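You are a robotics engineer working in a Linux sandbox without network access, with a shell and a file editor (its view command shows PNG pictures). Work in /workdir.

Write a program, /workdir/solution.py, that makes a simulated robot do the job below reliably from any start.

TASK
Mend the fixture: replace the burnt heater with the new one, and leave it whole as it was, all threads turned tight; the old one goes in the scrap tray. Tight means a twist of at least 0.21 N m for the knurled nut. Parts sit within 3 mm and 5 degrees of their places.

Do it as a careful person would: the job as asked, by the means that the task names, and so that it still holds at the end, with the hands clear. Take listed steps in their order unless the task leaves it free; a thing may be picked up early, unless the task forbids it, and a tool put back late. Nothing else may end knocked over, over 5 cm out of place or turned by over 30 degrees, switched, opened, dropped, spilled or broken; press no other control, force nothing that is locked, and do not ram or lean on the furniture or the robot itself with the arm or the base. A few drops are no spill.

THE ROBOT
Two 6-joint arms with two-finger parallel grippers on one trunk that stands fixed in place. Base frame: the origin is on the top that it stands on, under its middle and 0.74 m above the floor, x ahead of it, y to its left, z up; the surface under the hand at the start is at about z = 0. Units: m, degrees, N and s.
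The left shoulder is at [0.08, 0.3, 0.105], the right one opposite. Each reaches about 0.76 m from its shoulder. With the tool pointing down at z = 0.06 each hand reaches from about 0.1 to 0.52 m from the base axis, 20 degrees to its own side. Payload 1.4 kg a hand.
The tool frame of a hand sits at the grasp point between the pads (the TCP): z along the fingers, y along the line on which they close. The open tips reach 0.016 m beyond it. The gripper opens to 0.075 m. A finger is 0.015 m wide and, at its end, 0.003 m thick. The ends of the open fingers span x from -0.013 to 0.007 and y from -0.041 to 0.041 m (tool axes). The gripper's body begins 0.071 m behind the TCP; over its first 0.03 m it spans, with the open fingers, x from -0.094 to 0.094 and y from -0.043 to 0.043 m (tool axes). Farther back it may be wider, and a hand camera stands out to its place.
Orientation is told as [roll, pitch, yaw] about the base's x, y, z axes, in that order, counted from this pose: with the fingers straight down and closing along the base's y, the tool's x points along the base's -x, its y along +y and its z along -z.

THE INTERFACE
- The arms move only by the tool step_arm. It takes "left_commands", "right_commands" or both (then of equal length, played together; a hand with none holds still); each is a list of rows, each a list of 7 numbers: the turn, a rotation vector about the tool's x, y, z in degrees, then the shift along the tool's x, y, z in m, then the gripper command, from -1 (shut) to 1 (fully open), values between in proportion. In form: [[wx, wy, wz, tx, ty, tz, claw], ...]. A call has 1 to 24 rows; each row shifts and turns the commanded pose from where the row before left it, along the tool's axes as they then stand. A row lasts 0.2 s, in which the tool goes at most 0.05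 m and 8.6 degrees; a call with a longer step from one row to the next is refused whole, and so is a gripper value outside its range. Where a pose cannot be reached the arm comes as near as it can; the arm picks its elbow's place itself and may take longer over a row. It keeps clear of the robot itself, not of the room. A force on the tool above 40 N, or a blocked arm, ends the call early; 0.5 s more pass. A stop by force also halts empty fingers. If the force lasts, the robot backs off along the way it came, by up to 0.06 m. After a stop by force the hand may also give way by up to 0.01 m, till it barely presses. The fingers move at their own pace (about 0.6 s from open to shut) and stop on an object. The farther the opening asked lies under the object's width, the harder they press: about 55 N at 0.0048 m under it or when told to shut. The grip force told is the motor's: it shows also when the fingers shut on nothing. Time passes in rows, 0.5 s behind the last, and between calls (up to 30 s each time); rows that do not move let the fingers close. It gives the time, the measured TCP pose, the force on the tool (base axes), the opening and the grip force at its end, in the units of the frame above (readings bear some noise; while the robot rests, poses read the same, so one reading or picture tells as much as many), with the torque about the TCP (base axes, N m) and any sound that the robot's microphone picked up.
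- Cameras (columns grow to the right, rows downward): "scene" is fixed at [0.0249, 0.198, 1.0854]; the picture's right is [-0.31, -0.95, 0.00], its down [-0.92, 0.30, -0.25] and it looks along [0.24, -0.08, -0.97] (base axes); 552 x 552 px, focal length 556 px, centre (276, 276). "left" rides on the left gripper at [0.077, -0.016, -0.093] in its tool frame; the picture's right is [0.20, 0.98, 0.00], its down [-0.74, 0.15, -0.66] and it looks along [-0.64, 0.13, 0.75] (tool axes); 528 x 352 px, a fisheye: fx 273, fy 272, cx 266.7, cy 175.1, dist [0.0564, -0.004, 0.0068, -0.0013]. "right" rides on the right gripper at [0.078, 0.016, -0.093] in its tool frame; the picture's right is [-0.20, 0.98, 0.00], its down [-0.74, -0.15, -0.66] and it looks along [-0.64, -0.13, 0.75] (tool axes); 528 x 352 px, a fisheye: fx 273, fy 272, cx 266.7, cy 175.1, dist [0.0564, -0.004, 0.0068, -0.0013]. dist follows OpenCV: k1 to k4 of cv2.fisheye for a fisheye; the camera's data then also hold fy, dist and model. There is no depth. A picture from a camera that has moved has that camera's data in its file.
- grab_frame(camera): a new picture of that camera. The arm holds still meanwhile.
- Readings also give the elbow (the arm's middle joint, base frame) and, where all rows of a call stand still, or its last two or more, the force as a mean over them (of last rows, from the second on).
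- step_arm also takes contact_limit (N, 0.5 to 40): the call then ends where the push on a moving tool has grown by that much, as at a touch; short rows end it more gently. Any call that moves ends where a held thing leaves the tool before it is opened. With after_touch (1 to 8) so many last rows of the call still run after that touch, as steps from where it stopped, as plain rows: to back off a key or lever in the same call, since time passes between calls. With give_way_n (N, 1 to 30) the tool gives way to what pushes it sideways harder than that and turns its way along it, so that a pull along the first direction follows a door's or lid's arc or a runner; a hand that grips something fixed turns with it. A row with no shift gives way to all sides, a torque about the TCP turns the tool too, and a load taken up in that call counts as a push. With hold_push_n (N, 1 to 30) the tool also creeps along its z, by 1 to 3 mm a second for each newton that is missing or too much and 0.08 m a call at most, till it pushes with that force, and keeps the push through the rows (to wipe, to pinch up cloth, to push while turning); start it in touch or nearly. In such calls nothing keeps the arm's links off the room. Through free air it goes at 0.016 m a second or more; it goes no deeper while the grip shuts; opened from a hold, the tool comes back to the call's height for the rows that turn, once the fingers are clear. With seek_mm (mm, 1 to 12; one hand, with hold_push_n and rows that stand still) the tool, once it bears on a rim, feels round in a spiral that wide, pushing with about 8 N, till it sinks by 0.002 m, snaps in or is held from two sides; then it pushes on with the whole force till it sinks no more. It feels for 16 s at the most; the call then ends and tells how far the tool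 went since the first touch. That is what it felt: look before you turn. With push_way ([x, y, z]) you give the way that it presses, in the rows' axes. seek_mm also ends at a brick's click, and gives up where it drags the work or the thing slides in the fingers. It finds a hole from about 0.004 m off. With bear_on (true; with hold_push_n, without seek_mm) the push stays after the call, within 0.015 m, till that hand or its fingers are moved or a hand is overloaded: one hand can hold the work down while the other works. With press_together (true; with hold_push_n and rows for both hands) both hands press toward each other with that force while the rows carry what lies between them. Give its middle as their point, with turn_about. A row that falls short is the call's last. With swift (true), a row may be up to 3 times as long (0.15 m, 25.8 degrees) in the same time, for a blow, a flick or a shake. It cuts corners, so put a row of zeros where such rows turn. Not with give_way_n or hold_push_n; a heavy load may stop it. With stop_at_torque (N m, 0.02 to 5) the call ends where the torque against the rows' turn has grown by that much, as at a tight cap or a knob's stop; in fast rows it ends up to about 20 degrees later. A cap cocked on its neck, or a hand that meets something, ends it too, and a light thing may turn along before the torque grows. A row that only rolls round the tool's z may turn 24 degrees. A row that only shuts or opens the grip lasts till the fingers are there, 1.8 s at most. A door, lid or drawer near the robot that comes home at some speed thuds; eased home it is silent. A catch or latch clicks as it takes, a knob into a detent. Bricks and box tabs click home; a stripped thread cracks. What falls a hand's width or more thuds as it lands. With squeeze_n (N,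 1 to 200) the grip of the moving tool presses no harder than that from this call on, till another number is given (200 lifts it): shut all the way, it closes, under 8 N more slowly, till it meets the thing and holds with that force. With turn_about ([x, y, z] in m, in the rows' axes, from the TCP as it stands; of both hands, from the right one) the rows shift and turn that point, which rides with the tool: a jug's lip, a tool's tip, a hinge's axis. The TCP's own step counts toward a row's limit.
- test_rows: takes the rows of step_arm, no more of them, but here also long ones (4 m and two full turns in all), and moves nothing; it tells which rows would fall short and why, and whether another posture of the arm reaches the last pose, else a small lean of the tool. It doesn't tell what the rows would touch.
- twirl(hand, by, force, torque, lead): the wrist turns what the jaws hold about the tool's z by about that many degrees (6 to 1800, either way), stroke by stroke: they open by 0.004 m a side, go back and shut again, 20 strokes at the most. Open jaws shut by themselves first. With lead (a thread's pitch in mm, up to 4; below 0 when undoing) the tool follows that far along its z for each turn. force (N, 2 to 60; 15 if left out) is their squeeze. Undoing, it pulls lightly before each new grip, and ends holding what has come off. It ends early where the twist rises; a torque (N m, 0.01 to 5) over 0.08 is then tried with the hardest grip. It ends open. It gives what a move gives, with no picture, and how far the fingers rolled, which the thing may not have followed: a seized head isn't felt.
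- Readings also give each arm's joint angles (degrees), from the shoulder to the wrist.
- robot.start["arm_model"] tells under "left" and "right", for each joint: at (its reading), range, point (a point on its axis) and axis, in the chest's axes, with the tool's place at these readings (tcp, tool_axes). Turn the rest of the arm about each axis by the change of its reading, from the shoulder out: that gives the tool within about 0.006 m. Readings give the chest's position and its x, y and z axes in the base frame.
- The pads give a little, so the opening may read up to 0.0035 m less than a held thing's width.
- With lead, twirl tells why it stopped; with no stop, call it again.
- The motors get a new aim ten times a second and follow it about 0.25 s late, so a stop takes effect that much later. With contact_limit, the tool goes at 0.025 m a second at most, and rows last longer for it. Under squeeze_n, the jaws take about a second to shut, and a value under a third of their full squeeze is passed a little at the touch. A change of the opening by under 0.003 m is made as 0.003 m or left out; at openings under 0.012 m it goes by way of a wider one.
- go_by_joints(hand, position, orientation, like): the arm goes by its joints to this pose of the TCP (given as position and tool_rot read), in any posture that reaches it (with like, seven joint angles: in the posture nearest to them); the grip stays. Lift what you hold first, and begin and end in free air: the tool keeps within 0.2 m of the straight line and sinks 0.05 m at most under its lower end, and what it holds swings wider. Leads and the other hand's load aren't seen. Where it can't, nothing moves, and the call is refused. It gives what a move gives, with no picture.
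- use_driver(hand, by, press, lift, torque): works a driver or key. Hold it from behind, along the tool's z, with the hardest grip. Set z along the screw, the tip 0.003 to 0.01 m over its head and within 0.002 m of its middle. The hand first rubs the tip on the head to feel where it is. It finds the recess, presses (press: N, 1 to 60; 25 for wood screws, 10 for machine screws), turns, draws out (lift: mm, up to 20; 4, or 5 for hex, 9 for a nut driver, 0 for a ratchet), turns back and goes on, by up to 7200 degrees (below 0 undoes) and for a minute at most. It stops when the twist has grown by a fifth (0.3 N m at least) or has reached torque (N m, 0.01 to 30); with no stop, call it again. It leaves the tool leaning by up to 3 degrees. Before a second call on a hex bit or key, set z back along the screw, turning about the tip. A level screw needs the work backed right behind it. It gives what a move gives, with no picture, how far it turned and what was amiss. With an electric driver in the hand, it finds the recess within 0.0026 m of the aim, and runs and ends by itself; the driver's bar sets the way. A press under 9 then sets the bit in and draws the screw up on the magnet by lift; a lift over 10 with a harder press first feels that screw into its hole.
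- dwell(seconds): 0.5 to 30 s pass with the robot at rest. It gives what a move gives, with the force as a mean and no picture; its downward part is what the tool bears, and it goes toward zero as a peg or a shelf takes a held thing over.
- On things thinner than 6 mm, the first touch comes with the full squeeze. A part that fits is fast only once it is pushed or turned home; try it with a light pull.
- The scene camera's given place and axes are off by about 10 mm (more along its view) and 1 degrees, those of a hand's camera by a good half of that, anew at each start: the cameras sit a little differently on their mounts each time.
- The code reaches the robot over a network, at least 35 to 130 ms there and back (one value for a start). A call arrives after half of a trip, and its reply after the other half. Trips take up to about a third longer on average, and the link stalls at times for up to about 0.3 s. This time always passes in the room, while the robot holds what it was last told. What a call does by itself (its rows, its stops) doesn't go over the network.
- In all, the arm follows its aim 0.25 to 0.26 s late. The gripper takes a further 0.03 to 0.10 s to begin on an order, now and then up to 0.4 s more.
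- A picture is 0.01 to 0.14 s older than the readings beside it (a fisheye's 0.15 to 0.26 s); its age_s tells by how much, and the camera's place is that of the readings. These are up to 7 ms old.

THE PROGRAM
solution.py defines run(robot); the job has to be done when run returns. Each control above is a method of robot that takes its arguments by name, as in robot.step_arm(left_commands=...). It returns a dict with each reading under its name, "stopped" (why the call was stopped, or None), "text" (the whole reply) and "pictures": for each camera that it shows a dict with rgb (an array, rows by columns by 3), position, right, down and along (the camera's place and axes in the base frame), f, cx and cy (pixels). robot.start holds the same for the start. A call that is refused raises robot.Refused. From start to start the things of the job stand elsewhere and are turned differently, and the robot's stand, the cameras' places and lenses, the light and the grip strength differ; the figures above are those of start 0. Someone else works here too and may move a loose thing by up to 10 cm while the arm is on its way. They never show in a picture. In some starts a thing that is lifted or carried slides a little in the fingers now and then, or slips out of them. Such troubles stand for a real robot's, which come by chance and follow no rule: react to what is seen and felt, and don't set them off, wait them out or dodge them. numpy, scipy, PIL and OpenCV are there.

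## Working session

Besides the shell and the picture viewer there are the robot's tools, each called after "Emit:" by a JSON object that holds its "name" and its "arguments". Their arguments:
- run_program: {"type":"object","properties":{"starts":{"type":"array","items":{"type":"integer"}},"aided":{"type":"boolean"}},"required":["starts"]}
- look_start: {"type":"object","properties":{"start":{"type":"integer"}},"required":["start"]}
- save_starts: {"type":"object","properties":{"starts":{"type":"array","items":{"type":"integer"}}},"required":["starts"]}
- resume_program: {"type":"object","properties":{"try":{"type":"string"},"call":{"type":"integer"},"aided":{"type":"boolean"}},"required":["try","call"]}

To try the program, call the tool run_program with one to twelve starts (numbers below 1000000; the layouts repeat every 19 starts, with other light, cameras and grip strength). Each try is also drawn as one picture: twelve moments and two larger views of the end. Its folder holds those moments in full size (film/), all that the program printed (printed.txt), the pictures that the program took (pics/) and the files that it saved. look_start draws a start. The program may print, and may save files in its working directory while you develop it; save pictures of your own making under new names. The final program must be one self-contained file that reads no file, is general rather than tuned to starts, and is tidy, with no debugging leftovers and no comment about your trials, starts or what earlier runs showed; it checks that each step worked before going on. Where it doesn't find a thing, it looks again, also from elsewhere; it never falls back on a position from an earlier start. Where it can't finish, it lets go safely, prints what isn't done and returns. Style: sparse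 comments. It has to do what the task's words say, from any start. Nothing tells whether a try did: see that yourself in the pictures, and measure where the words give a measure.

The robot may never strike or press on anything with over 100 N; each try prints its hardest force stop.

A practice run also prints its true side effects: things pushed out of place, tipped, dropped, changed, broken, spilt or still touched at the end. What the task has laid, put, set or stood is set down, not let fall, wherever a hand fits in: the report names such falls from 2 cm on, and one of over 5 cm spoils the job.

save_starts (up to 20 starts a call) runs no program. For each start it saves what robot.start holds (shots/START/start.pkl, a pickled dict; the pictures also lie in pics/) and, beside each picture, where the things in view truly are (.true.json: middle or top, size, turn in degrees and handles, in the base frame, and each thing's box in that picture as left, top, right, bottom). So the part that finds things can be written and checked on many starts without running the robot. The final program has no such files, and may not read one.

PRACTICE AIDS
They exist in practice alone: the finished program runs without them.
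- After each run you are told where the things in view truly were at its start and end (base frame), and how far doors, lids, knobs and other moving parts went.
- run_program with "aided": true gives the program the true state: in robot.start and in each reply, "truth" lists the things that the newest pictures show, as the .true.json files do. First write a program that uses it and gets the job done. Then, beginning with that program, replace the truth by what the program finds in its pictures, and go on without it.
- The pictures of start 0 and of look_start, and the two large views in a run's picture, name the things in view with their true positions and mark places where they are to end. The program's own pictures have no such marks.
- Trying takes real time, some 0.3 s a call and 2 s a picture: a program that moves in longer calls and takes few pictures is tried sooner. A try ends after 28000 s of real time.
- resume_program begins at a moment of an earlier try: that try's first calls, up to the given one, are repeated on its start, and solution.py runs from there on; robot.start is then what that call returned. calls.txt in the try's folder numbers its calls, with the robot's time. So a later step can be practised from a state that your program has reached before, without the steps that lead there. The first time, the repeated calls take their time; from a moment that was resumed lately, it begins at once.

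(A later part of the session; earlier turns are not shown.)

View /workdir/v/c0.png

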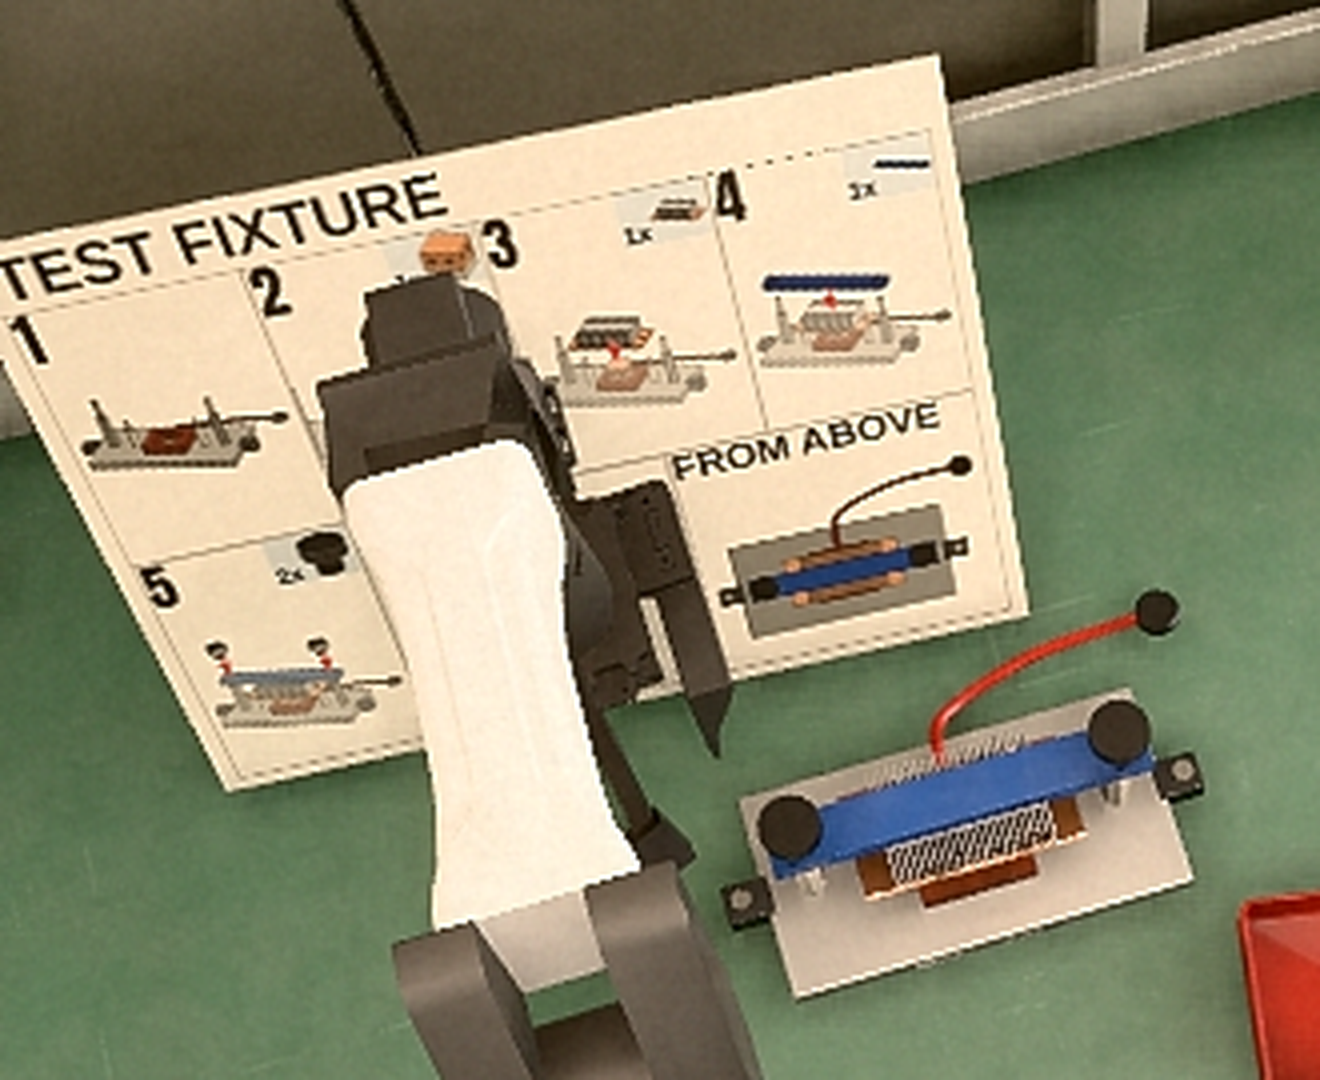

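View /workdir/v/m0.png

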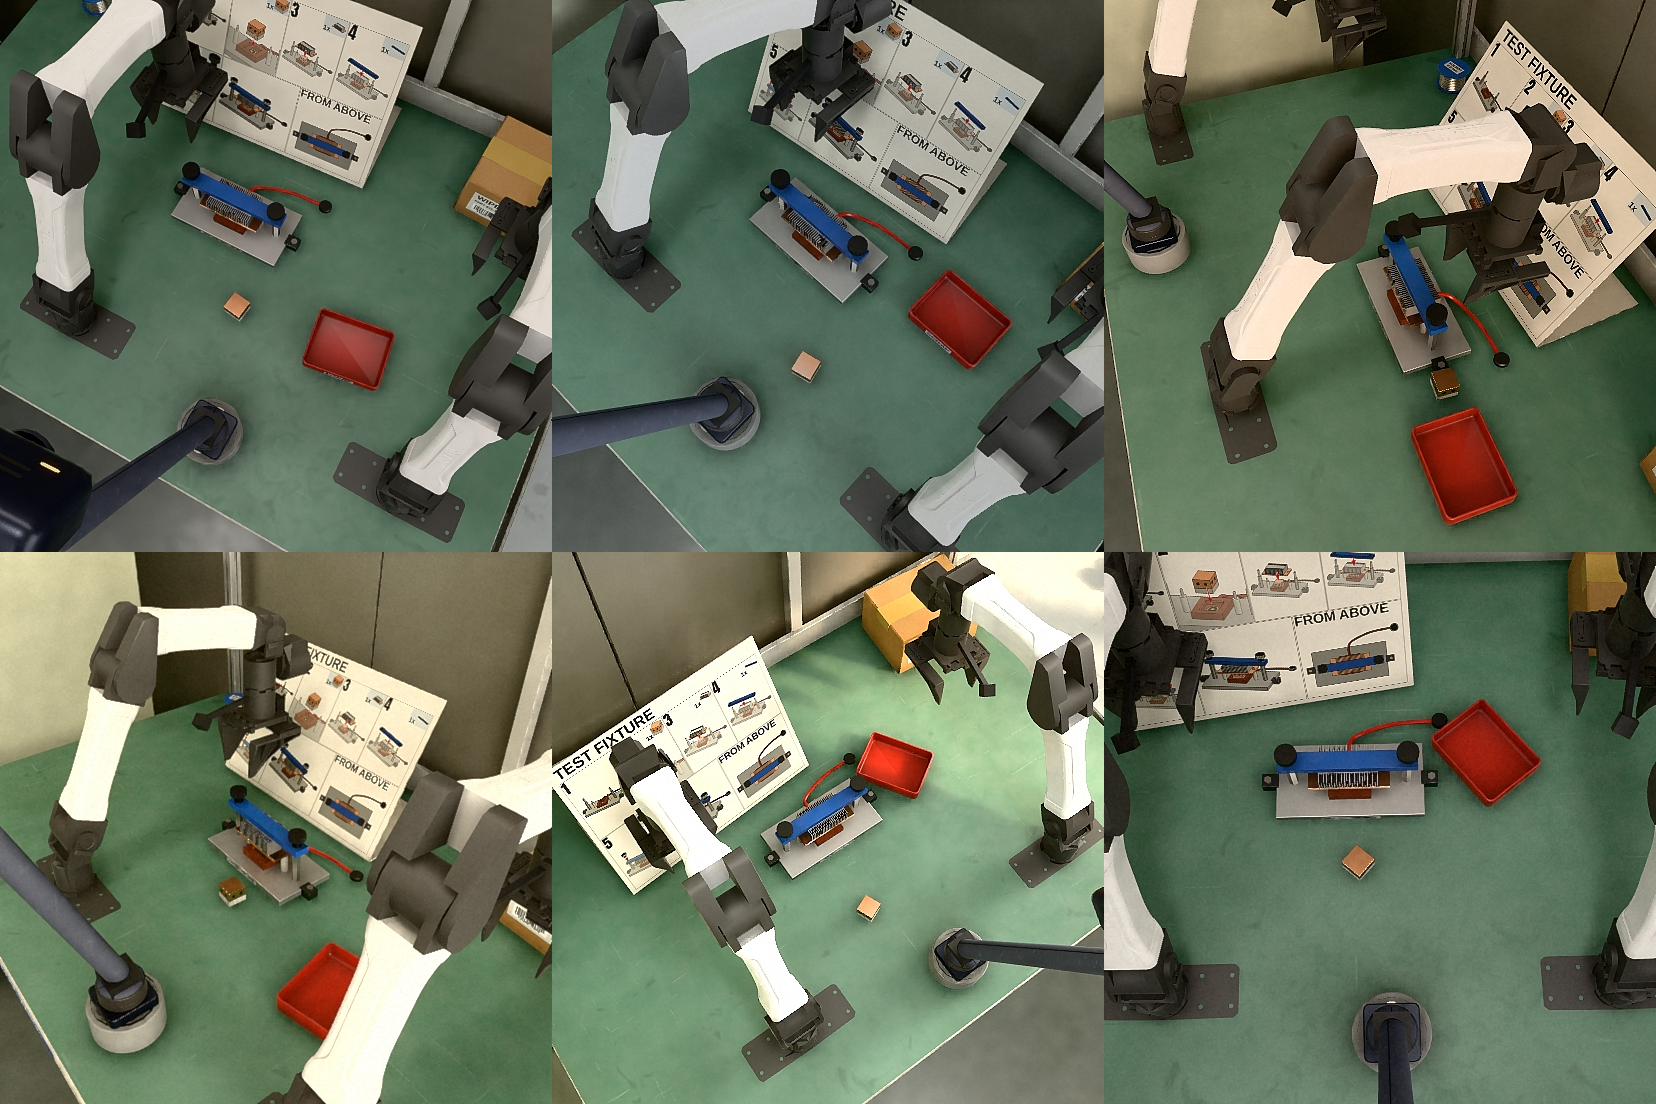

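View /workdir/v/m2.png

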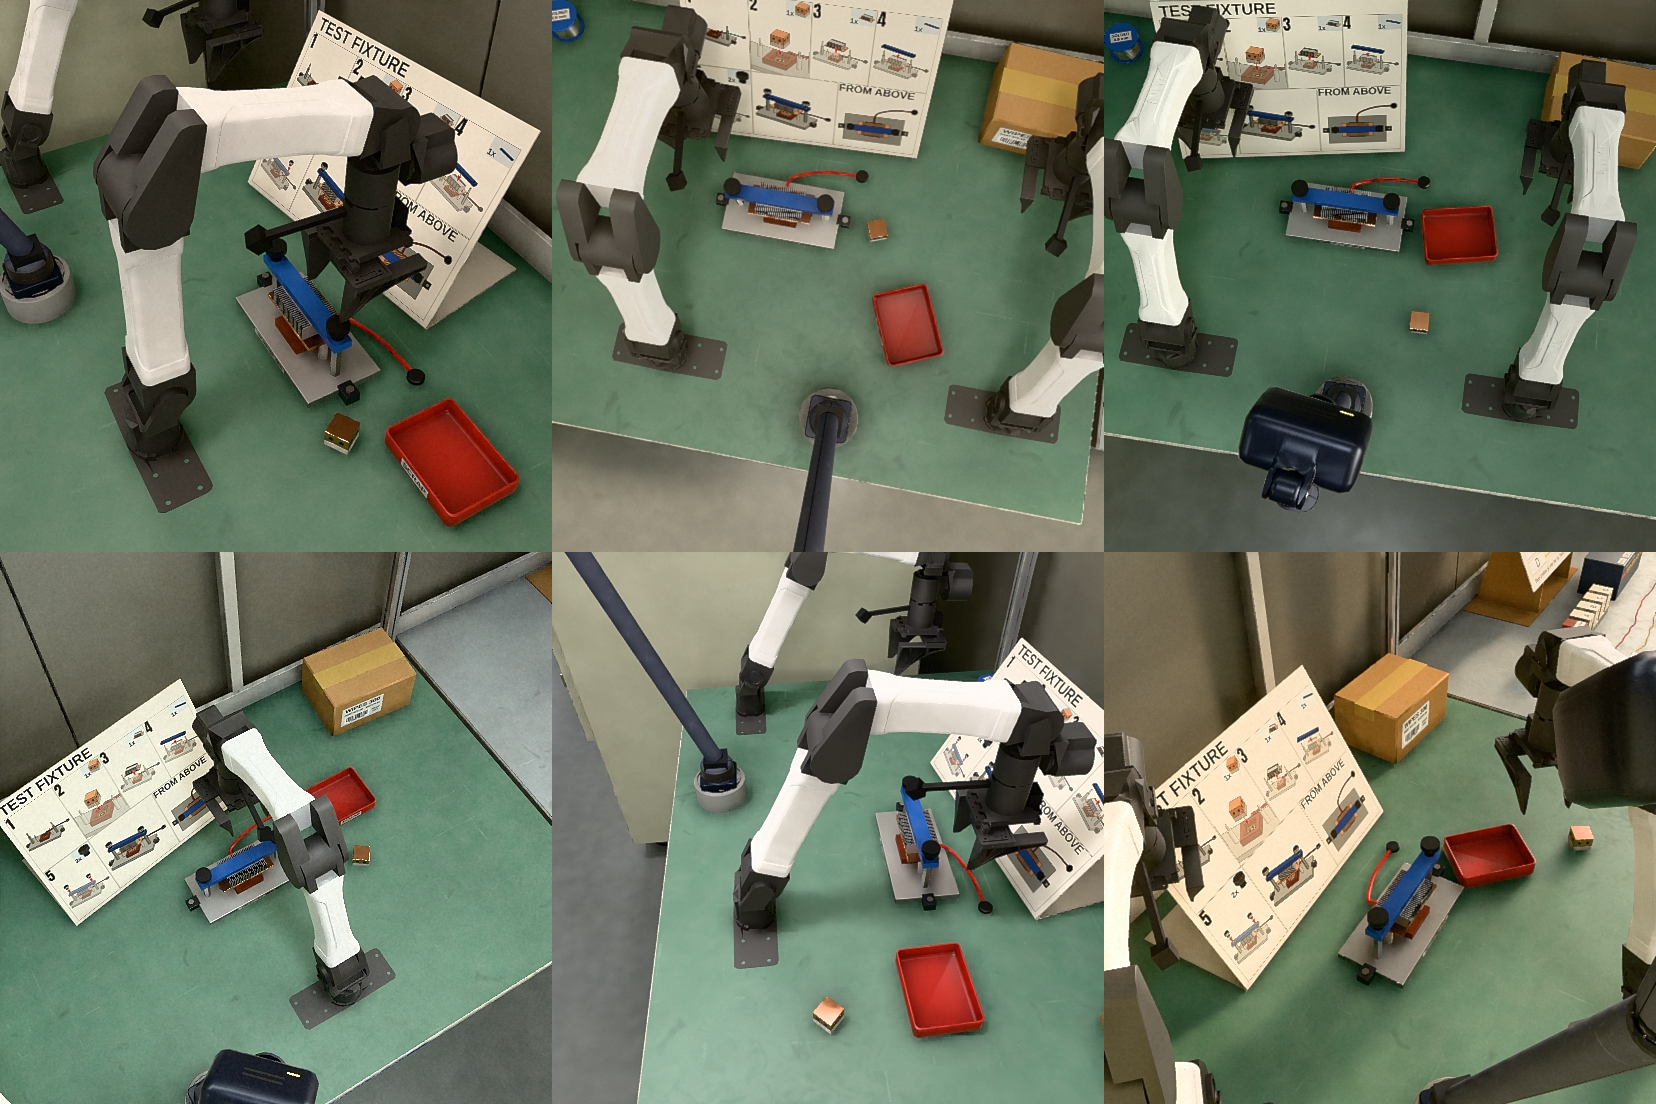

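```bash
cd /workdir; cat > solution.py <<'EOF'
import numpy as np, pickle, time
from scipy.spatial.transform import Rotation as Rot
R0=np.diag([-1.,1,-1])
def rot(rpy): return Rot.from_euler('xyz',rpy,degrees=True).as_matrix()@R0
def run(robot):
    log=[]
    s=robot.start
    print([k for k in s], [a for a in dir(robot) if not a.startswith('_')])
    print(s.get('truth'))
    st={'p':np.array(s['left_position']),'R':rot(s['left_tool_rot'])}
    def move(p,rpy,g=1,**kw):
        p=np.array(p,float);R=rot(rpy)
        rv=Rot.from_matrix(st['R'].T@R).as_rotvec()
        n=int(max(np.linalg.norm(p-st['p'])/0.03,np.degrees(np.linalg.norm(rv))/7,1))+1
        rows=[];Rc=st['R']
        for i in range(n):
            rows.append([*np.degrees(rv/n),*(Rc.T@(p-st['p'])/n),g]);Rc=Rc@Rot.from_rotvec(rv/n).as_matrix()
        t=time.time()
        r=robot.step_arm(left_commands=[[float(x) for x in r] for r in rows],**kw)
        st['p']=p;st['R']=R
        print('CMD',p,rpy,n,'->',r['left_position'],r['left_tool_rot'],r['stopped'],r['t'],r['left_wrist_force'],r['left_joint angles'],list(r['pictures']),time.time()-t)
        log.append(r)
        return r
    def pic(c='left'):
        r=robot.grab_frame(camera=c);log.append(r);print('  pic',r['text'][:600].replace('\n',' | '));return r
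    r=move([0.36,0.29,0.2],[0,0,0]);print(r['text']);pic()
    r=move([0.36,0.29,0.2],[0,0,0])
    move([0.36,0.15,0.2],[0,0,0]);pic()
    move([0.33,0.15,0.15],[0,0,0]);pic()
    move([0.35,0.23,0.135],[0,0,0]);pic()
    move([0.35,0.07,0.135],[0,0,0]);pic()
    move([0.27,0.15,0.14],[0,0,0]);pic()
    move([0.27,0.15,0.06],[0,-30,0]);pic()
    move([0.27,0.15,0.16],[0,-30,0]);pic()
    move([0.33,0.2,0.2],[0,-50,0]);pic()
    move([0.35,0.15,0.15],[0,0,-90]);pic()
    move([0.35,0.25,0.14],[0,0,-90]);pic()
    move([0.35,0.15,0.15],[0,0,0])
    move([0.35,0.15,0.15],[0,0,90]);pic()
    pic('scene')
    pickle.dump(log,open('log.pkl','wb'))
EOF
```

```text
(no output)
```

Emit:
{"name": "run_program", "arguments": {"starts": [0], "aided": true}}

```text
start 0: the program ran to its end; ended at 28 s after 27 calls; force stops 0; side effects: mend nut0 is still touched; picture: runs/002_start0/film.png
truly, at the start (base frame, m): new heater middle [0.244, -0.161, 0.014], turned -27.0 degrees; sample heat sink middle [0.35, 0.15, 0.059], turned -90.0 degrees; load bar middle [0.35, 0.15, 0.079], turned -90.0 degrees; knurled nut middle [0.35, 0.23, 0.097], turned -90.0 degrees; knurled nut middle [0.35, 0.07, 0.097], turned -90.0 degrees; mend scrap top [0.214, -0.025, 0.004], turned 80.0 degrees; fixture leaflet middle [0.57, 0.286, 0.133], turned -94.0 degrees; wipe carton middle [0.615, -0.29, 0.055], turned -94.0 degrees; scrap tray middle [0.214, -0.025, 0.014], turned 80.0 degrees; solder spool middle [0.64, 0.64, 0.02], turned -70.0 degrees
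truly, at the end (base frame, m): new heater middle [0.244, -0.161, 0.014], turned -27.0 degrees; sample heat sink middle [0.35, 0.15, 0.059], turned -90.0 degrees; load bar middle [0.349, 0.15, 0.079], turned -90.0 degrees; knurled nut middle [0.35, 0.23, 0.097], turned -90.0 degrees; knurled nut middle [0.35, 0.07, 0.097], turned -90.0 degrees; mend scrap top [0.214, -0.025, 0.004], turned 80.0 degrees; fixture leaflet middle [0.57, 0.286, 0.133], turned -94.0 degrees; wipe carton middle [0.615, -0.29, 0.055], turned -94.0 degrees; scrap tray middle [0.214, -0.025, 0.014], turned 80.0 degrees

chest position: [-0.0001, -0.0, 0.1052]
chest axes: [[1.0, 0.0, 0.0], [0.0, 1.0, 0.0], [0.0, 0.0, 1.0]]
  pic taken
CMD [0.36 0.29 0.2 ] [0, 0, 0] 2 -> [0.3771, 0.2926, 0.1544] [-0.6, 1.0, -0.1] None 2.4 [0.5, 1.4, -3.1] [0.9, 21.5, 0.0, 72.4, 87.1, 89.4, 0.8] [] 0.546858549118042
CMD [0.36 0.15 0.2 ] [0, 0, 0] 5 -> [0.373, 0.1981, 0.161] [-1.0, -0.7, -0.8] None 3.8 [-7.8, 3.0, -4.7] [15.6, 22.4, 0.0, 69.3, 87.3, 89.2, 14.8] [] 0.7693228721618652
  pic taken
CMD [0.33 0.15 0.15] [0, 0, 0] 2 -> [0.3502, 0.2008, 0.1257] [-0.6, -2.1, -0.3] None 5.0 [4.3, 0.3, 11.4] [16.6, 14.8, 0.0, 87.3, 75.7, 90.0, 16.2] [] 0.7273783683776855
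  pic taken
CMD [0.35  0.23  0.135] [0, 0, 0] 3 -> [0.3638, 0.2597, 0.103] [-5.3, 0.0, 3.2] None 6.4 [3.0, -1.5, 4.9] [3.7, 16.5, 0.0, 90.8, 72.0, 84.8, 6.9] [] 1.8057239055633545
  pic taken
CMD [0.35  0.07  0.135] [0, 0, 0] 6 -> [0.37, 0.1318, 0.0965] [2.7, -2.4, -2.4] None 8.4 [-5.7, 2.4, -2.1] [27.1, 26.0, 0.0, 78.7, 74.3, 93.4, 24.8] [] 3.321453332901001
  pic taken
CMD [0.27 0.15 0.14] [0, 0, 0] 4 -> [0.3632, 0.1536, 0.1068] [-10.2, -16.7, 0.9] None 10.2 [13.1, -7.2, 0.1] [21.5, 5.2, 0.0, 103.5, 52.0, 86.8, 21.4] [] 3.8318393230438232
  pic taken
CMD [0.27 0.15 0.06] [0, -30, 0] 5 -> [0.3526, 0.1632, 0.0986] [-12.7, -48.0, 6.5] None 12.0 [-5.3, -2.8, 23.6] [29.3, -20.4, 0.0, 138.6, 14.1, 104.2, 23.8] [] 3.205138921737671
  pic taken
CMD [0.27 0.15 0.16] [0, -30, 0] 4 -> [0.2932, 0.1946, 0.1132] [-1.3, -31.0, -0.1] None 13.8 [0.3, 0.0, -3.1] [28.7, -21.3, 0.0, 126.8, 46.1, 103.0, 24.9] [] 2.187598705291748
  pic taken
CMD [0.33 0.2  0.2 ] [0, -50, 0] 3 -> [0.3401, 0.2497, 0.1576] [-0.4, -48.1, 1.9] None 15.2 [2.6, -1.9, 4.1] [15.7, -30.2, 0.0, 129.7, 33.6, 102.6, 11.9] [] 0.8665711879730225
  pic taken
CMD [0.35 0.15 0.15] [0, 0, -90] 15 -> [0.3659, 0.1982, 0.1084] [1.1, -1.9, -87.7] None 18.9 [-6.4, 3.3, -4.1] [24.7, 13.3, 0.0, 93.2, 71.7, 88.8, -62.9] [] 2.3130626678466797
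  pic taken
CMD [0.35 0.25 0.14] [0, 0, -90] 4 -> [0.3656, 0.2957, 0.0967] [-0.7, -0.2, -88.6] None 20.6 [6.3, -2.2, 2.9] [8.7, 9.3, 0.0, 100.9, 70.5, 89.6, -79.8] [] 0.8317790031433105
  pic taken
CMD [0.35 0.15 0.15] [0, 0, 0] 13 -> [0.3664, 0.2037, 0.1113] [-0.1, -1.1, -2.3] None 23.9 [-7.7, 2.8, -3.5] [15.8, 19.2, 0.0, 85.0, 74.7, 90.2, 13.4] [] 2.6738884449005127
CMD [0.35 0.15 0.15] [0, 0, 90] 13 -> [0.3956, 0.246, 0.115] [-7.0, -10.9, 89.8] None 27.3 [9.3, 12.5, 6.7] [7.6, 8.4, 0.0, 97.0, 68.9, 101.6, 96.1] [] 5.724035263061523
  pic taken
  pic taken
```

```bash
cd /workdir; ls runs/002_start0 runs/002_start0/*/; cut -c1-1500 runs/002_start0/printed.txt | head -40; cat runs/002_start0/calls.txt
```

```text
runs/002_start0:
calls.txt
film
film.png
log.pkl
pics
printed.txt
solution.py

runs/002_start0/film/:
00_0s.png
01_5s.png
02_5s.png
03_10s.png
04_15s.png
05_15s.png
06_21s.png
07_21s.png
08_27s.png
09_28s.png
10_28s.png
11_28s.png

runs/002_start0/pics/:
000_left.json
000_left.png
000_right.json
000_right.png
000_scene.json
000_scene.png
002_left.json
002_left.png
005_left.json
005_left.png
008_left.json
008_left.png
010_left.json
010_left.png
012_left.json
012_left.png
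015_left.json
015_left.png
017_left.json
017_left.png
019_left.json
019_left.png
021_left.json
021_left.png
024_left.json
024_left.png
027_left.json
027_left.png
031_left.json
031_left.png
032_scene.json
032_scene.png
['stopped', 'text', 't', 'left_position', 'left_tool_rot', 'left_wrist_force', 'left_torque', 'left_finger_gap', 'left_grasp_force', 'left_joint angles', 'left_elbow', 'right_position', 'right_tool_rot', 'right_wrist_force', 'right_torque', 'right_finger_gap', 'right_grasp_force', 'right_joint angles', 'right_elbow', 'chest position', 'chest axes', 'truth', 'pictures', 'arm_model'] ['Refused', 'start']
[{'name': 'new heater', 'centre': [0.244, -0.161, 0.014], 'size': [0.032, 0.032, 0.028], 'yaw': -27.0, 'tilt': 0, 'foot_top_z': [0.0, 0.028]}, {'name': 'sample heat sink', 'centre': [0.35, 0.15, 0.059], 'size': [0.112, 0.054, 0.027], 'yaw': -90.0, 'tilt': 0, 'foot_top_z': [0.046, 0.073]}, {'name': 'load bar', 'centre': [0.35, 0.15, 0.079], 'size': [0.188, 0.026, 0.012], 'yaw': -90.0, 'tilt': 0, 'foot_top_z': [0.073, 0.085]}, {'name': 'knurled nut', 'centre': [0.35, 0.23, 0.097], 'size': [0.03, 0.03, 0.024], 'yaw': -90.0, 'tilt': 0, 'foot_top_z': [0.085, 0.109]}, {'name': 'knurled nut', 'centre': [0.35, 0.07, 0.097], 'size': [0.03, 0.03, 0.024], 'yaw': -90.0, 'tilt': 0, 'foot_top_z': [0.085, 0.109]}, {'name': 'mend scrap', 'top': [0.214, -0.025, 0.004], 'size': [0.124, 0.094], 'yaw': 80.0}, {'name': 'fixture leaflet', 'centre': [0.57, 0.286, 0.133], 'size': [0.42, 0.193, 0.265], 'yaw': -94.0, 'tilt': 0, 'foot_top_z': [0.0, 0.265]}, {'name': 'wipe carton', 'centre': [0.615, -0.29, 0.055], 'size': [0.2, 0.15, 0.11], 'yaw': -94.0, 'tilt': 0, 'foot_top_z': [0.0, 0.11]}, {'name': 'scrap tray', 'centre': [0.214, -0.025, 0.014], 'size': [0.13, 0.1, 0.028], 'yaw': 80.0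, 'tilt': 0, 'foot_top_z': [0.0, 0.028]}, {'name': 'solder spool', 'centre': [0.64, 0.64, 0.02], 'size': [0.054, 0.054, 0.04], 'yaw': -70.0, 'tilt': 0, 'foot_top_z': [0.0, 0.04]}]
CMD [0.36 0.29 0.2 ] [0, 0, 0] 4 -> [0.378, 0.2924, 0.154] [-0.6, 0.8, -0.1] None 1.2 [-1.7, 1.5, -2.7] [0.9, 21.5, 0.0, 72.4, 86.9, 89.4, 0.8] [] 0.8801085948944092
t: 1.2
left_position: [0.378, 0.2924, 0.154]
left_tool_rot: [-0.6, 0.8, -0.1]
left_wrist_force: [-1.7, 1.5, -2.7]
left_torque: [-0.03, -0.09, -0.06]
left_finger_gap: 0.075
left_grasp_force: 0.1
left_joint angles: [0.9, 21.5, 0.0, 72.4, 86.9, 89.4, 0.8]
left_elbow: [0.177, 0.298, 0.351]
left hand out of reach, approached as far as the arm can: row 3 (row 3: joint 4 at its end (1 is at the shoulder); short by 0.02 m and 0.0 degrees)
right_position: [0.398, -0.2936, 0.1246]
right_tool_rot: [0.6, 0.7, -0.2]
right_wrist_force: [0.3, -0.3, -0.5]
right_torque: [-0.01, 0.0, -0.02]
right_finger_gap: 0.075
right_grasp_force: 0.0
right_joint angles: [0.7, 25.4, 0.0, 73.6, 81.6, 89.4, 0.9]
right_elbow: [0.1931, -0.2981, 0.3428]
left joints allow a turn about the tool's z of: [120.0, -120.0]
chest position: [-0.0001, -0.0, 0.1052]
chest axes: [[1.0, 0.0, 0.0], [0.0, 1.0, 0.0], [0.0, 0.0, 1.0]]
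  pic taken
CMD [0.36 0.29 0.2 ] [0, 0, 0] 2 -> [0.3771, 0.2926, 0.1544] [-0.6, 1.0, -0.1] None 2.4 [0.5, 1.4, -3.1] [0.9, 21.5, 0.0, 72.4, 87.1, 89.4, 0.8] [] 0.546858549118042
CMD [0.36 0.15 0.2 ] [0, 0, 0] 5 -> [0.373, 0.1981, 0.161] [-1.0, -0.7, -0.8] None 3.8 [-7.8, 3.0, -4.7] [15.6, 22.4, 0.0, 69.3, 87.3, 89.2, 14.8] [] 0.7693228721618652
  pic taken
CMD [0.33 0.15 0.15] [0, 0, 0] 2 -> [0.3502, 0.2008, 0.1257] [-0.6, -2.1, -0.3] None 5.0 [4.3, 0.3, 11.4] [16.6, 14.8, 0.0, 87.3, 75.7, 90.0, 16.2] [] 0.7273783683776855
  pic taken
CMD [0.35  0.23  0.135] [0, 0, 0] 3 -> [0.3638, 0.2597, 0.103] [-5.3, 0.0, 3.2] None 6.4 [3.0, -1.5, 4.9] [3.7, 16.5, 0.0, 90.8, 72.0, 84.8, 6.9] [] 1.8057239055633545
  pic taken
CMD [0.35  0.07  0.135] [0, 0, 0] 6 -> [0.37, 0.1318, 0.0965] [2.7, -2.4, -2.4] None 8.4 [-5.7, 2.4, -2.1] [27.1, 26.0, 0.0, 78.7, 74.3, 93.4, 24.8] [] 3.321453332901001
  pic taken
CMD [0.27 0.15 0.14] [0, 0, 0] 4 -> [0.3632, 0.1536, 0.1068] [-10.2, -16.7, 0.9] None 10.2 [13.1, -7.2, 0.1] [21.5, 5.2, 0.0, 103.5, 52.0, 86.8, 21.4] [] 3.8318393230438232
  pic taken
CMD [0.27 0.15 0.06] [0, -30, 0] 5 -> [0.3526, 0.1632, 0.0986] [-12.7, -48.0, 6.5] None 12.0 [-5.3, -2.8, 23.6] [29.3, -20.4, 0.0, 138.6, 14.1, 104.2, 23.8] [] 3.205138921737671
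  pic taken
CMD [0.27 0.15 0.16] [0, -30, 0] 4 -> [0.2932, 0.1946, 0.1132] [-1.3, -31.0, -0.1] None 13.8 [0.3, 0.0, -3.1] [28.7, -21.3, 0.0, 126.8, 46.1, 103.0, 24.9] [] 2.187598705291748
  pic taken
1 1.2 s step_arm
2 1.3 s grab_frame
3 2.4 s step_arm
4 3.8 s step_arm
5 4.0 s grab_frame
6 5.0 s step_arm
7 5.2 s grab_frame
8 6.4 s step_arm
9 6.5 s grab_frame
10 8.4 s step_arm
11 8.7 s grab_frame
12 10.2 s step_arm
13 10.3 s grab_frame
14 12.0 s step_arm
15 12.3 s grab_frame
16 13.8 s step_arm
17 13.9 s grab_frame
18 15.2 s step_arm
19 15.3 s grab_frame
20 18.9 s step_arm
21 19.1 s grab_frame
22 20.6 s step_arm
23 20.7 s grab_frame
24 23.9 s step_arm
25 27.3 s step_arm
26 27.5 s grab_frame
27 27.6 s grab_frame
```

View /workdir/runs/002_start0/film.png

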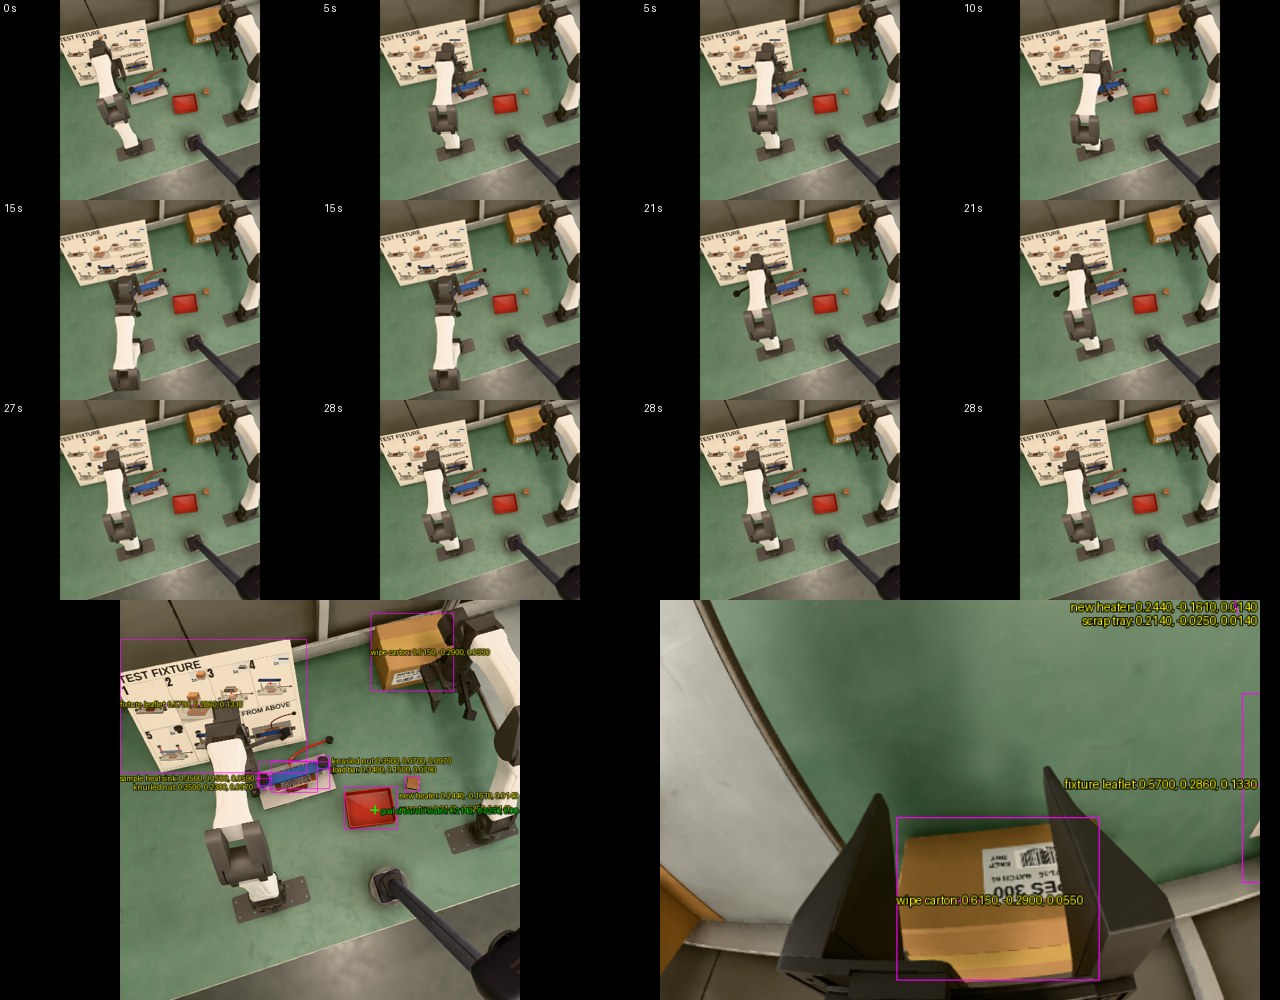

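```bash
cd /workdir; cat > mont.py <<'EOF'
import sys,glob
from PIL import Image,ImageDraw
def mont(files,out,cols=3,scale=1):
    ims=[Image.open(f).convert('RGB') for f in files]
    w=int(max(i.width for i in ims)*scale);h=int(max(i.height for i in ims)*scale)
    M=Image.new('RGB',(w*cols,h*((len(ims)+cols-1)//cols)))
    for i,(f,im) in enumerate(zip(files,ims)):
        im=im.resize((int(im.width*scale),int(im.height*scale)),Image.LANCZOS)
        ImageDraw.Draw(im).text((3,3),f.split('/')[-1],fill=(255,255,0))
        M.paste(im,(w*(i%cols),h*(i//cols)))
    M.save(out)
if __name__=='__main__':
    mont(sys.argv[4:],sys.argv[1],int(sys.argv[2]),float(sys.argv[3]))
EOF
python3 mont.py v/a.png 3 1 runs/002_start0/pics/0{02,05,08,10,12,15,17,19,21,24,27,31}_left.png
```

```text
(no output)
```

View /workdir/v/a.png

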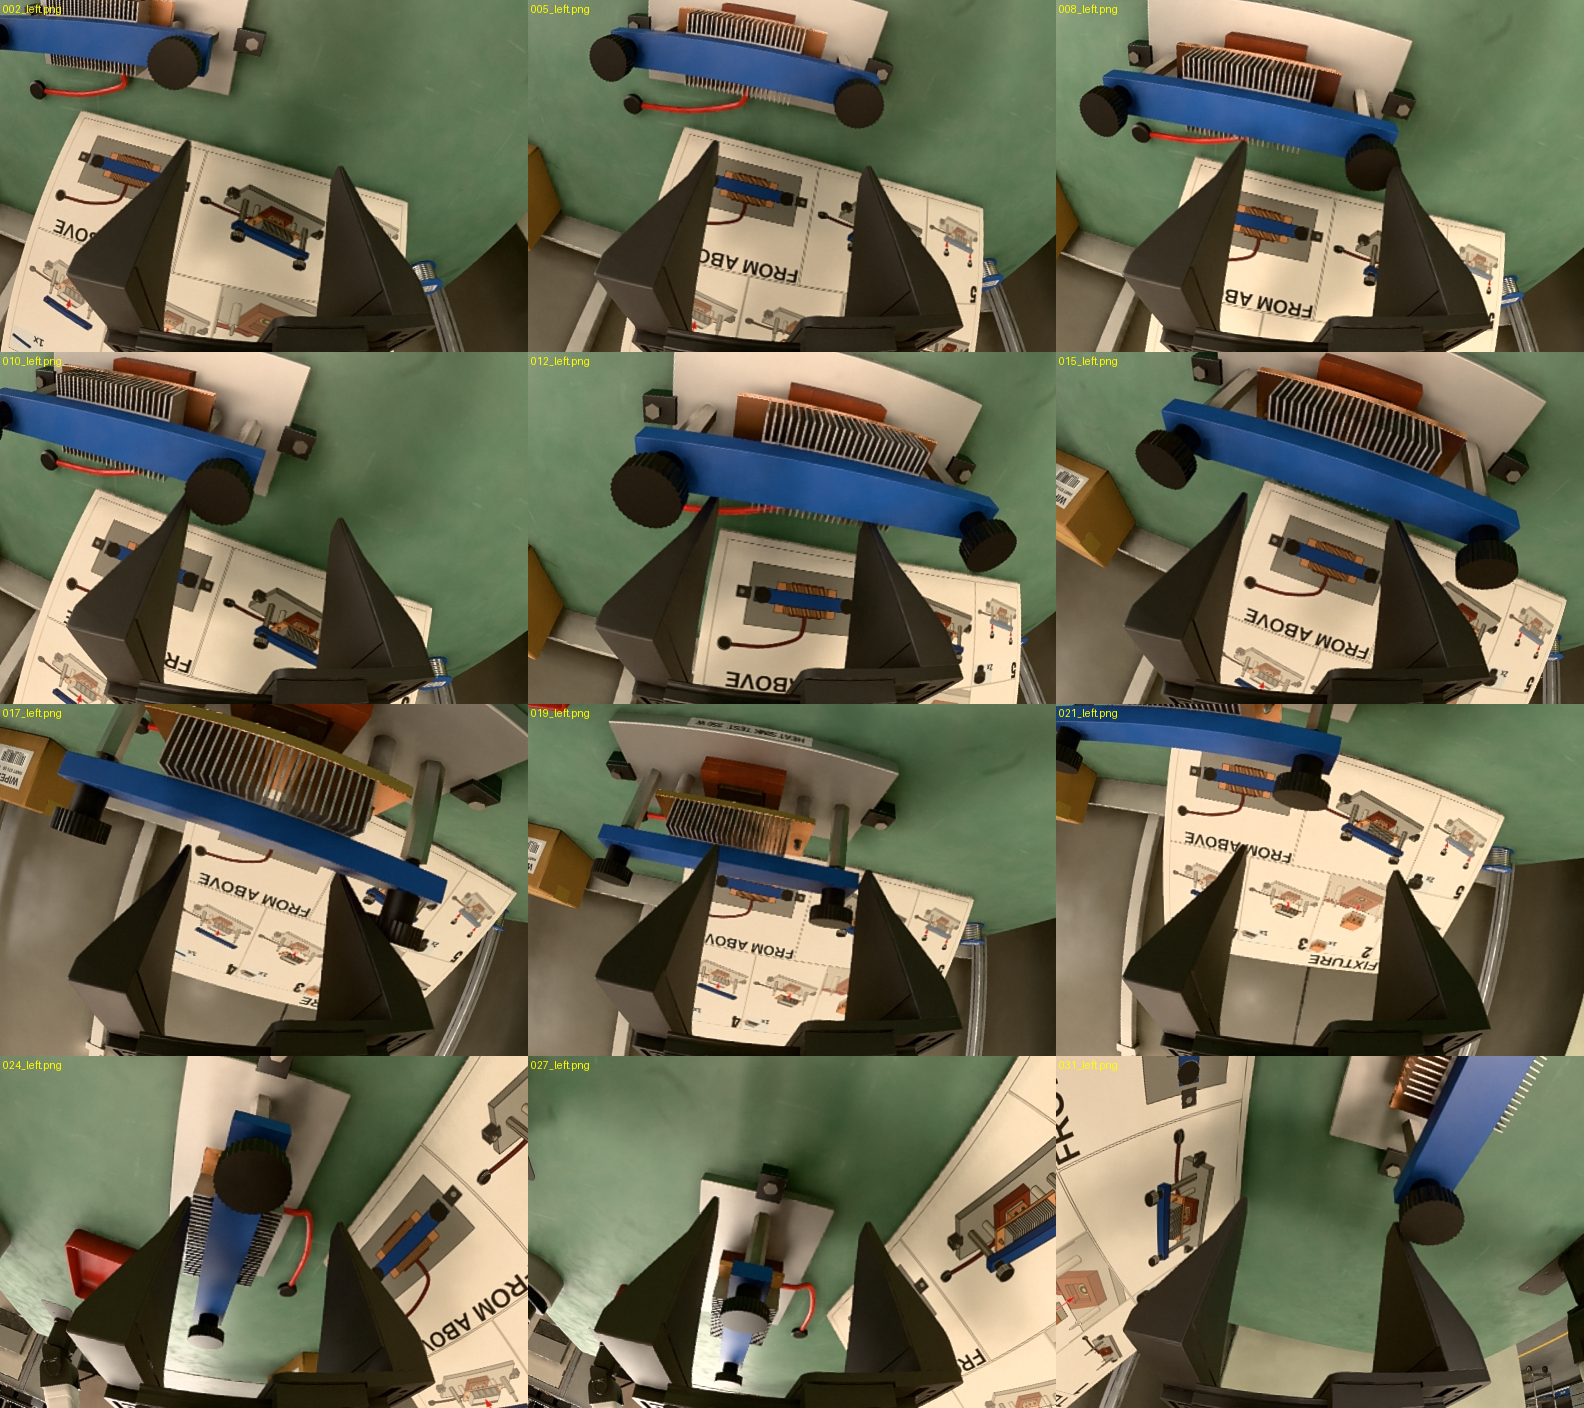

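```bash
cd /workdir; cat > kin.py <<'EOF'
import numpy as np,pickle
from scipy.spatial.transform import Rotation as Rot
R0=np.diag([-1.,1,-1])
def rot(rpy): return Rot.from_euler('xyz',rpy,degrees=True).as_matrix()@R0
class Model:
    def __init__(s,start,side):
        m=start['arm_model'][side]
        s.use=[i for i,a in enumerate(m['axis']) if np.linalg.norm(a)>.5]
        c=np.array(start['chest position'])
        s.at=np.array(m['at'])[s.use];s.rng=np.array(m['range'])[s.use]
        s.pt=np.array(m['point'])[s.use]+c;s.ax=np.array(m['axis'])[s.use];s.ax/=np.linalg.norm(s.ax,axis=1)[:,None]
        s.tcp=np.array(m['tcp'])+c;s.R=Rot.from_matrix(np.array(m['tool_axes']).T).as_matrix()
    def fk(s,q):
        R=np.eye(3);t=np.zeros(3);P=[];A=[]
        for p,a,d in zip(s.pt,s.ax,np.radians(q-s.at)):
            P.append(R@p+t);A.append(R@a)
            r=Rot.from_rotvec(a*d).as_matrix()
            t=t+R@(p-r@p);R=R@r
        return R@s.tcp+t,R@s.R,np.array(P),np.array(A)
    def ik(s,p,R,q=None):
        q=s.at.copy() if q is None else q.copy()
        for _ in range(60):
            pp,RR,P,A=s.fk(q)
            e=np.r_[p-pp,0.2*Rot.from_matrix(R@RR.T).as_rotvec()]
            if np.linalg.norm(e)<1e-5:break
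            J=np.r_[np.cross(A,pp-P).T,0.2*A.T]
            d=np.linalg.solve(J.T@J+1e-5*np.eye(6),J.T@e)
            q+=np.degrees(d*min(1,0.4/np.abs(d).max()))
        return q,np.linalg.norm(e),min((q-s.rng[:,0]).min(),(s.rng[:,1]-q).min())
EOF
python3 -c "
from kin import *
s=pickle.load(open('shots/0/start.pkl','rb'))
m=Model(s,'left')
log=pickle.load(open('runs/002_start0/log.pkl','rb'))
for r in log[:30:3]:
    if 'left_position' in r:
        q=np.array(r['left_joint angles'])[m.use]
        p,R,_,_=m.fk(q);print(np.round(p-r['left_position'],4),np.round(np.degrees(Rot.from_matrix(R@rot(r['left_tool_rot']).T).as_rotvec()),2))
print(log[1].keys())
for rad in np.arange(0.1,0.56,0.02):
    out=[]
    for z in [0.01,0.03,0.06,0.08,0.1,0.12,0.13,0.14,0.15,0.16,0.17,0.18]:
        q,e,mg=m.ik(np.array([0.06+rad,0.3,z]),rot([0,0,0]))
        out.append('%5.0f'%mg if e<1e-3 else '   --')
    print('%.2f'%rad,''.join(out))
"; grep -c . runs/002_start0/printed.txt; cat runs/002_start0/pics/012_left.json
```

```text
[-0.0003  0.0003  0.0004] [0.01 0.01 0.01]
[0.     0.0004 0.0002] [-0.03 -0.06  0.01]
[-0.0005  0.0002  0.0001] [-0.03  0.07  0.08]
[-0.0001 -0.0002  0.0001] [-0.07  0.02 -0.05]
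[-0.0002  0.0002  0.0003] [-0.07  0.06  0.11]
[-0.0002 -0.0003  0.0002] [-0.04 -0.01 -0.05]
dict_keys(['stopped', 'text', 'taken', 'truth', 'pictures'])
0.10    25   28   20   15   11    6    4    2    0   -2   -4   -6
0.12    28   31   23   18   13    9    6    4    2   -0   -2   -4
0.14    31   32   25   20   15   10    8    6    4    2   -1   -3
0.16    35   34   26   21   16   12   10    7    5    3    1   -2
0.18    39   34   27   22   17   13   11    8    6    4    2   -1
0.20    40   35   27   23   18   13   11    9    7    4    2   -0
0.22    40   35   28   23   18   14   11    9    7    5    2    0
0.24    39   34   27   23   18   14   11    9    7    5    2   -0
0.26    38   34   27   22   18   13   11    9    7    4    2   -1
0.28    37   33   26   22   17   13   10    8    6    3    1   -1
0.30    36   31   25   20   16   12    9    7    5    2   -0   -3
0.32    34   30   23   19   15   10    8    5    3    0   -2   -5
0.34    32   28   21   17   13    8    6    3    1   -2   -5   -7
0.36    29   25   19   15   10    6    3    1   -2   -5   -8  -11
0.38    27   23   16   12    7    2   -0   -3   -6  -10  -14  -19
0.40    23   19   13    8    3   -2   -6   -9  -14  -23   --   --
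0.42    19   15    9    3   -3  -11  -17   --   --   --   --   --
0.44    15   10    2   -5   --   --   --   --   --   --   --   --
0.46     7    1   --   --   --   --   --   --   --   --   --   --
0.48    --   --   --   --   --   --   --   --   --   --   --   --
0.50    --   --   --   --   --   --   --   --   --   --   --   --
0.52    --   --   --   --   --   --   --   --   --   --   --   --
0.54    --   --   --   --   --   --   --   --   --   --   --   --
0.56    --   --   --   --   --   --   --   --   --   --   --   --
50
{"position": [0.2882, 0.109, 0.1851], "right": [-0.1841, 0.9826, 0.0249], "down": [0.7135, 0.1161, 0.691], "along": [0.676, 0.1449, -0.7224], "f": 273.0, "cx": 266.7, "cy": 175.1, "fy": 272.0, "dist": [0.0564, -0.004, 0.0068, -0.0013], "model": "fisheye", "age_s": 0.163}
```

```bash
cd /workdir; cat > solution.py <<'EOF'
import numpy as np, pickle, time
from scipy.spatial.transform import Rotation as Rot
R0=np.diag([-1.,1,-1])
def rot(rpy): return Rot.from_euler('xyz',rpy,degrees=True).as_matrix()@R0
def run(robot):
    s=robot.start
    st={'p':np.array(s['left_position']),'R':rot(s['left_tool_rot'])}
    def move(p,rpy=(0,0,0),g=1,n=None,hold=0,**kw):
        p=np.array(p,float);R=rot(rpy)
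        rv=Rot.from_matrix(st['R'].T@R).as_rotvec()
        n=n or int(max(np.linalg.norm(p-st['p'])/0.03,np.degrees(np.linalg.norm(rv))/7,0))+1
        rows=[];Rc=st['R']
        for i in range(n):
            rows.append([*np.degrees(rv/n),*(Rc.T@(p-st['p'])/n),g]);Rc=Rc@Rot.from_rotvec(rv/n).as_matrix()
        rows+=[[0]*6+[g]]*hold
        r=robot.step_arm(left_commands=[[float(x) for x in r] for r in rows],**kw)
        st['p']=p;st['R']=R
        print('CMD',p,rpy,n,hold,'err mm',np.round(1000*(r['left_position']-p),1),r['left_tool_rot'],r['stopped'],r['t'],r['left_wrist_force'],r['left_joint angles'],'reach' in r['text'])
        return r
    move([0.3,0.35,0.12])
    move([0.3,0.35,0.12])
    move([0.3,0.35,0.12],hold=5)
    for i in range(1,9): move([0.3,0.35+0.001*i,0.12])
    for i in range(7,-5,-1): move([0.3,0.35+0.001*i,0.12])
    move([0.3,0.35,0.12])
    for i in range(1,7): move([0.3+0.002*i,0.35,0.12])
    for i in range(5,-4,-1): move([0.3+0.002*i,0.35,0.12])
    move([0.3,0.35,0.12])
    for i in range(1,7): move([0.3,0.35,0.12-0.002*i])
    for i in range(5,-4,-1): move([0.3,0.35,0.12-0.002*i])
    move([0.3,0.35,0.05]);move([0.3,0.35,0.12]);move([0.3,0.35,0.05],n=12);move([0.3,0.35,0.12],n=12)
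    move([0.3,0.45,0.12]);move([0.3,0.35,0.12]);move([0.2,0.35,0.12]);move([0.3,0.35,0.12])
    r=robot.dwell(seconds=3);print(r['text'])
EOF
```

```text
(no output)
```

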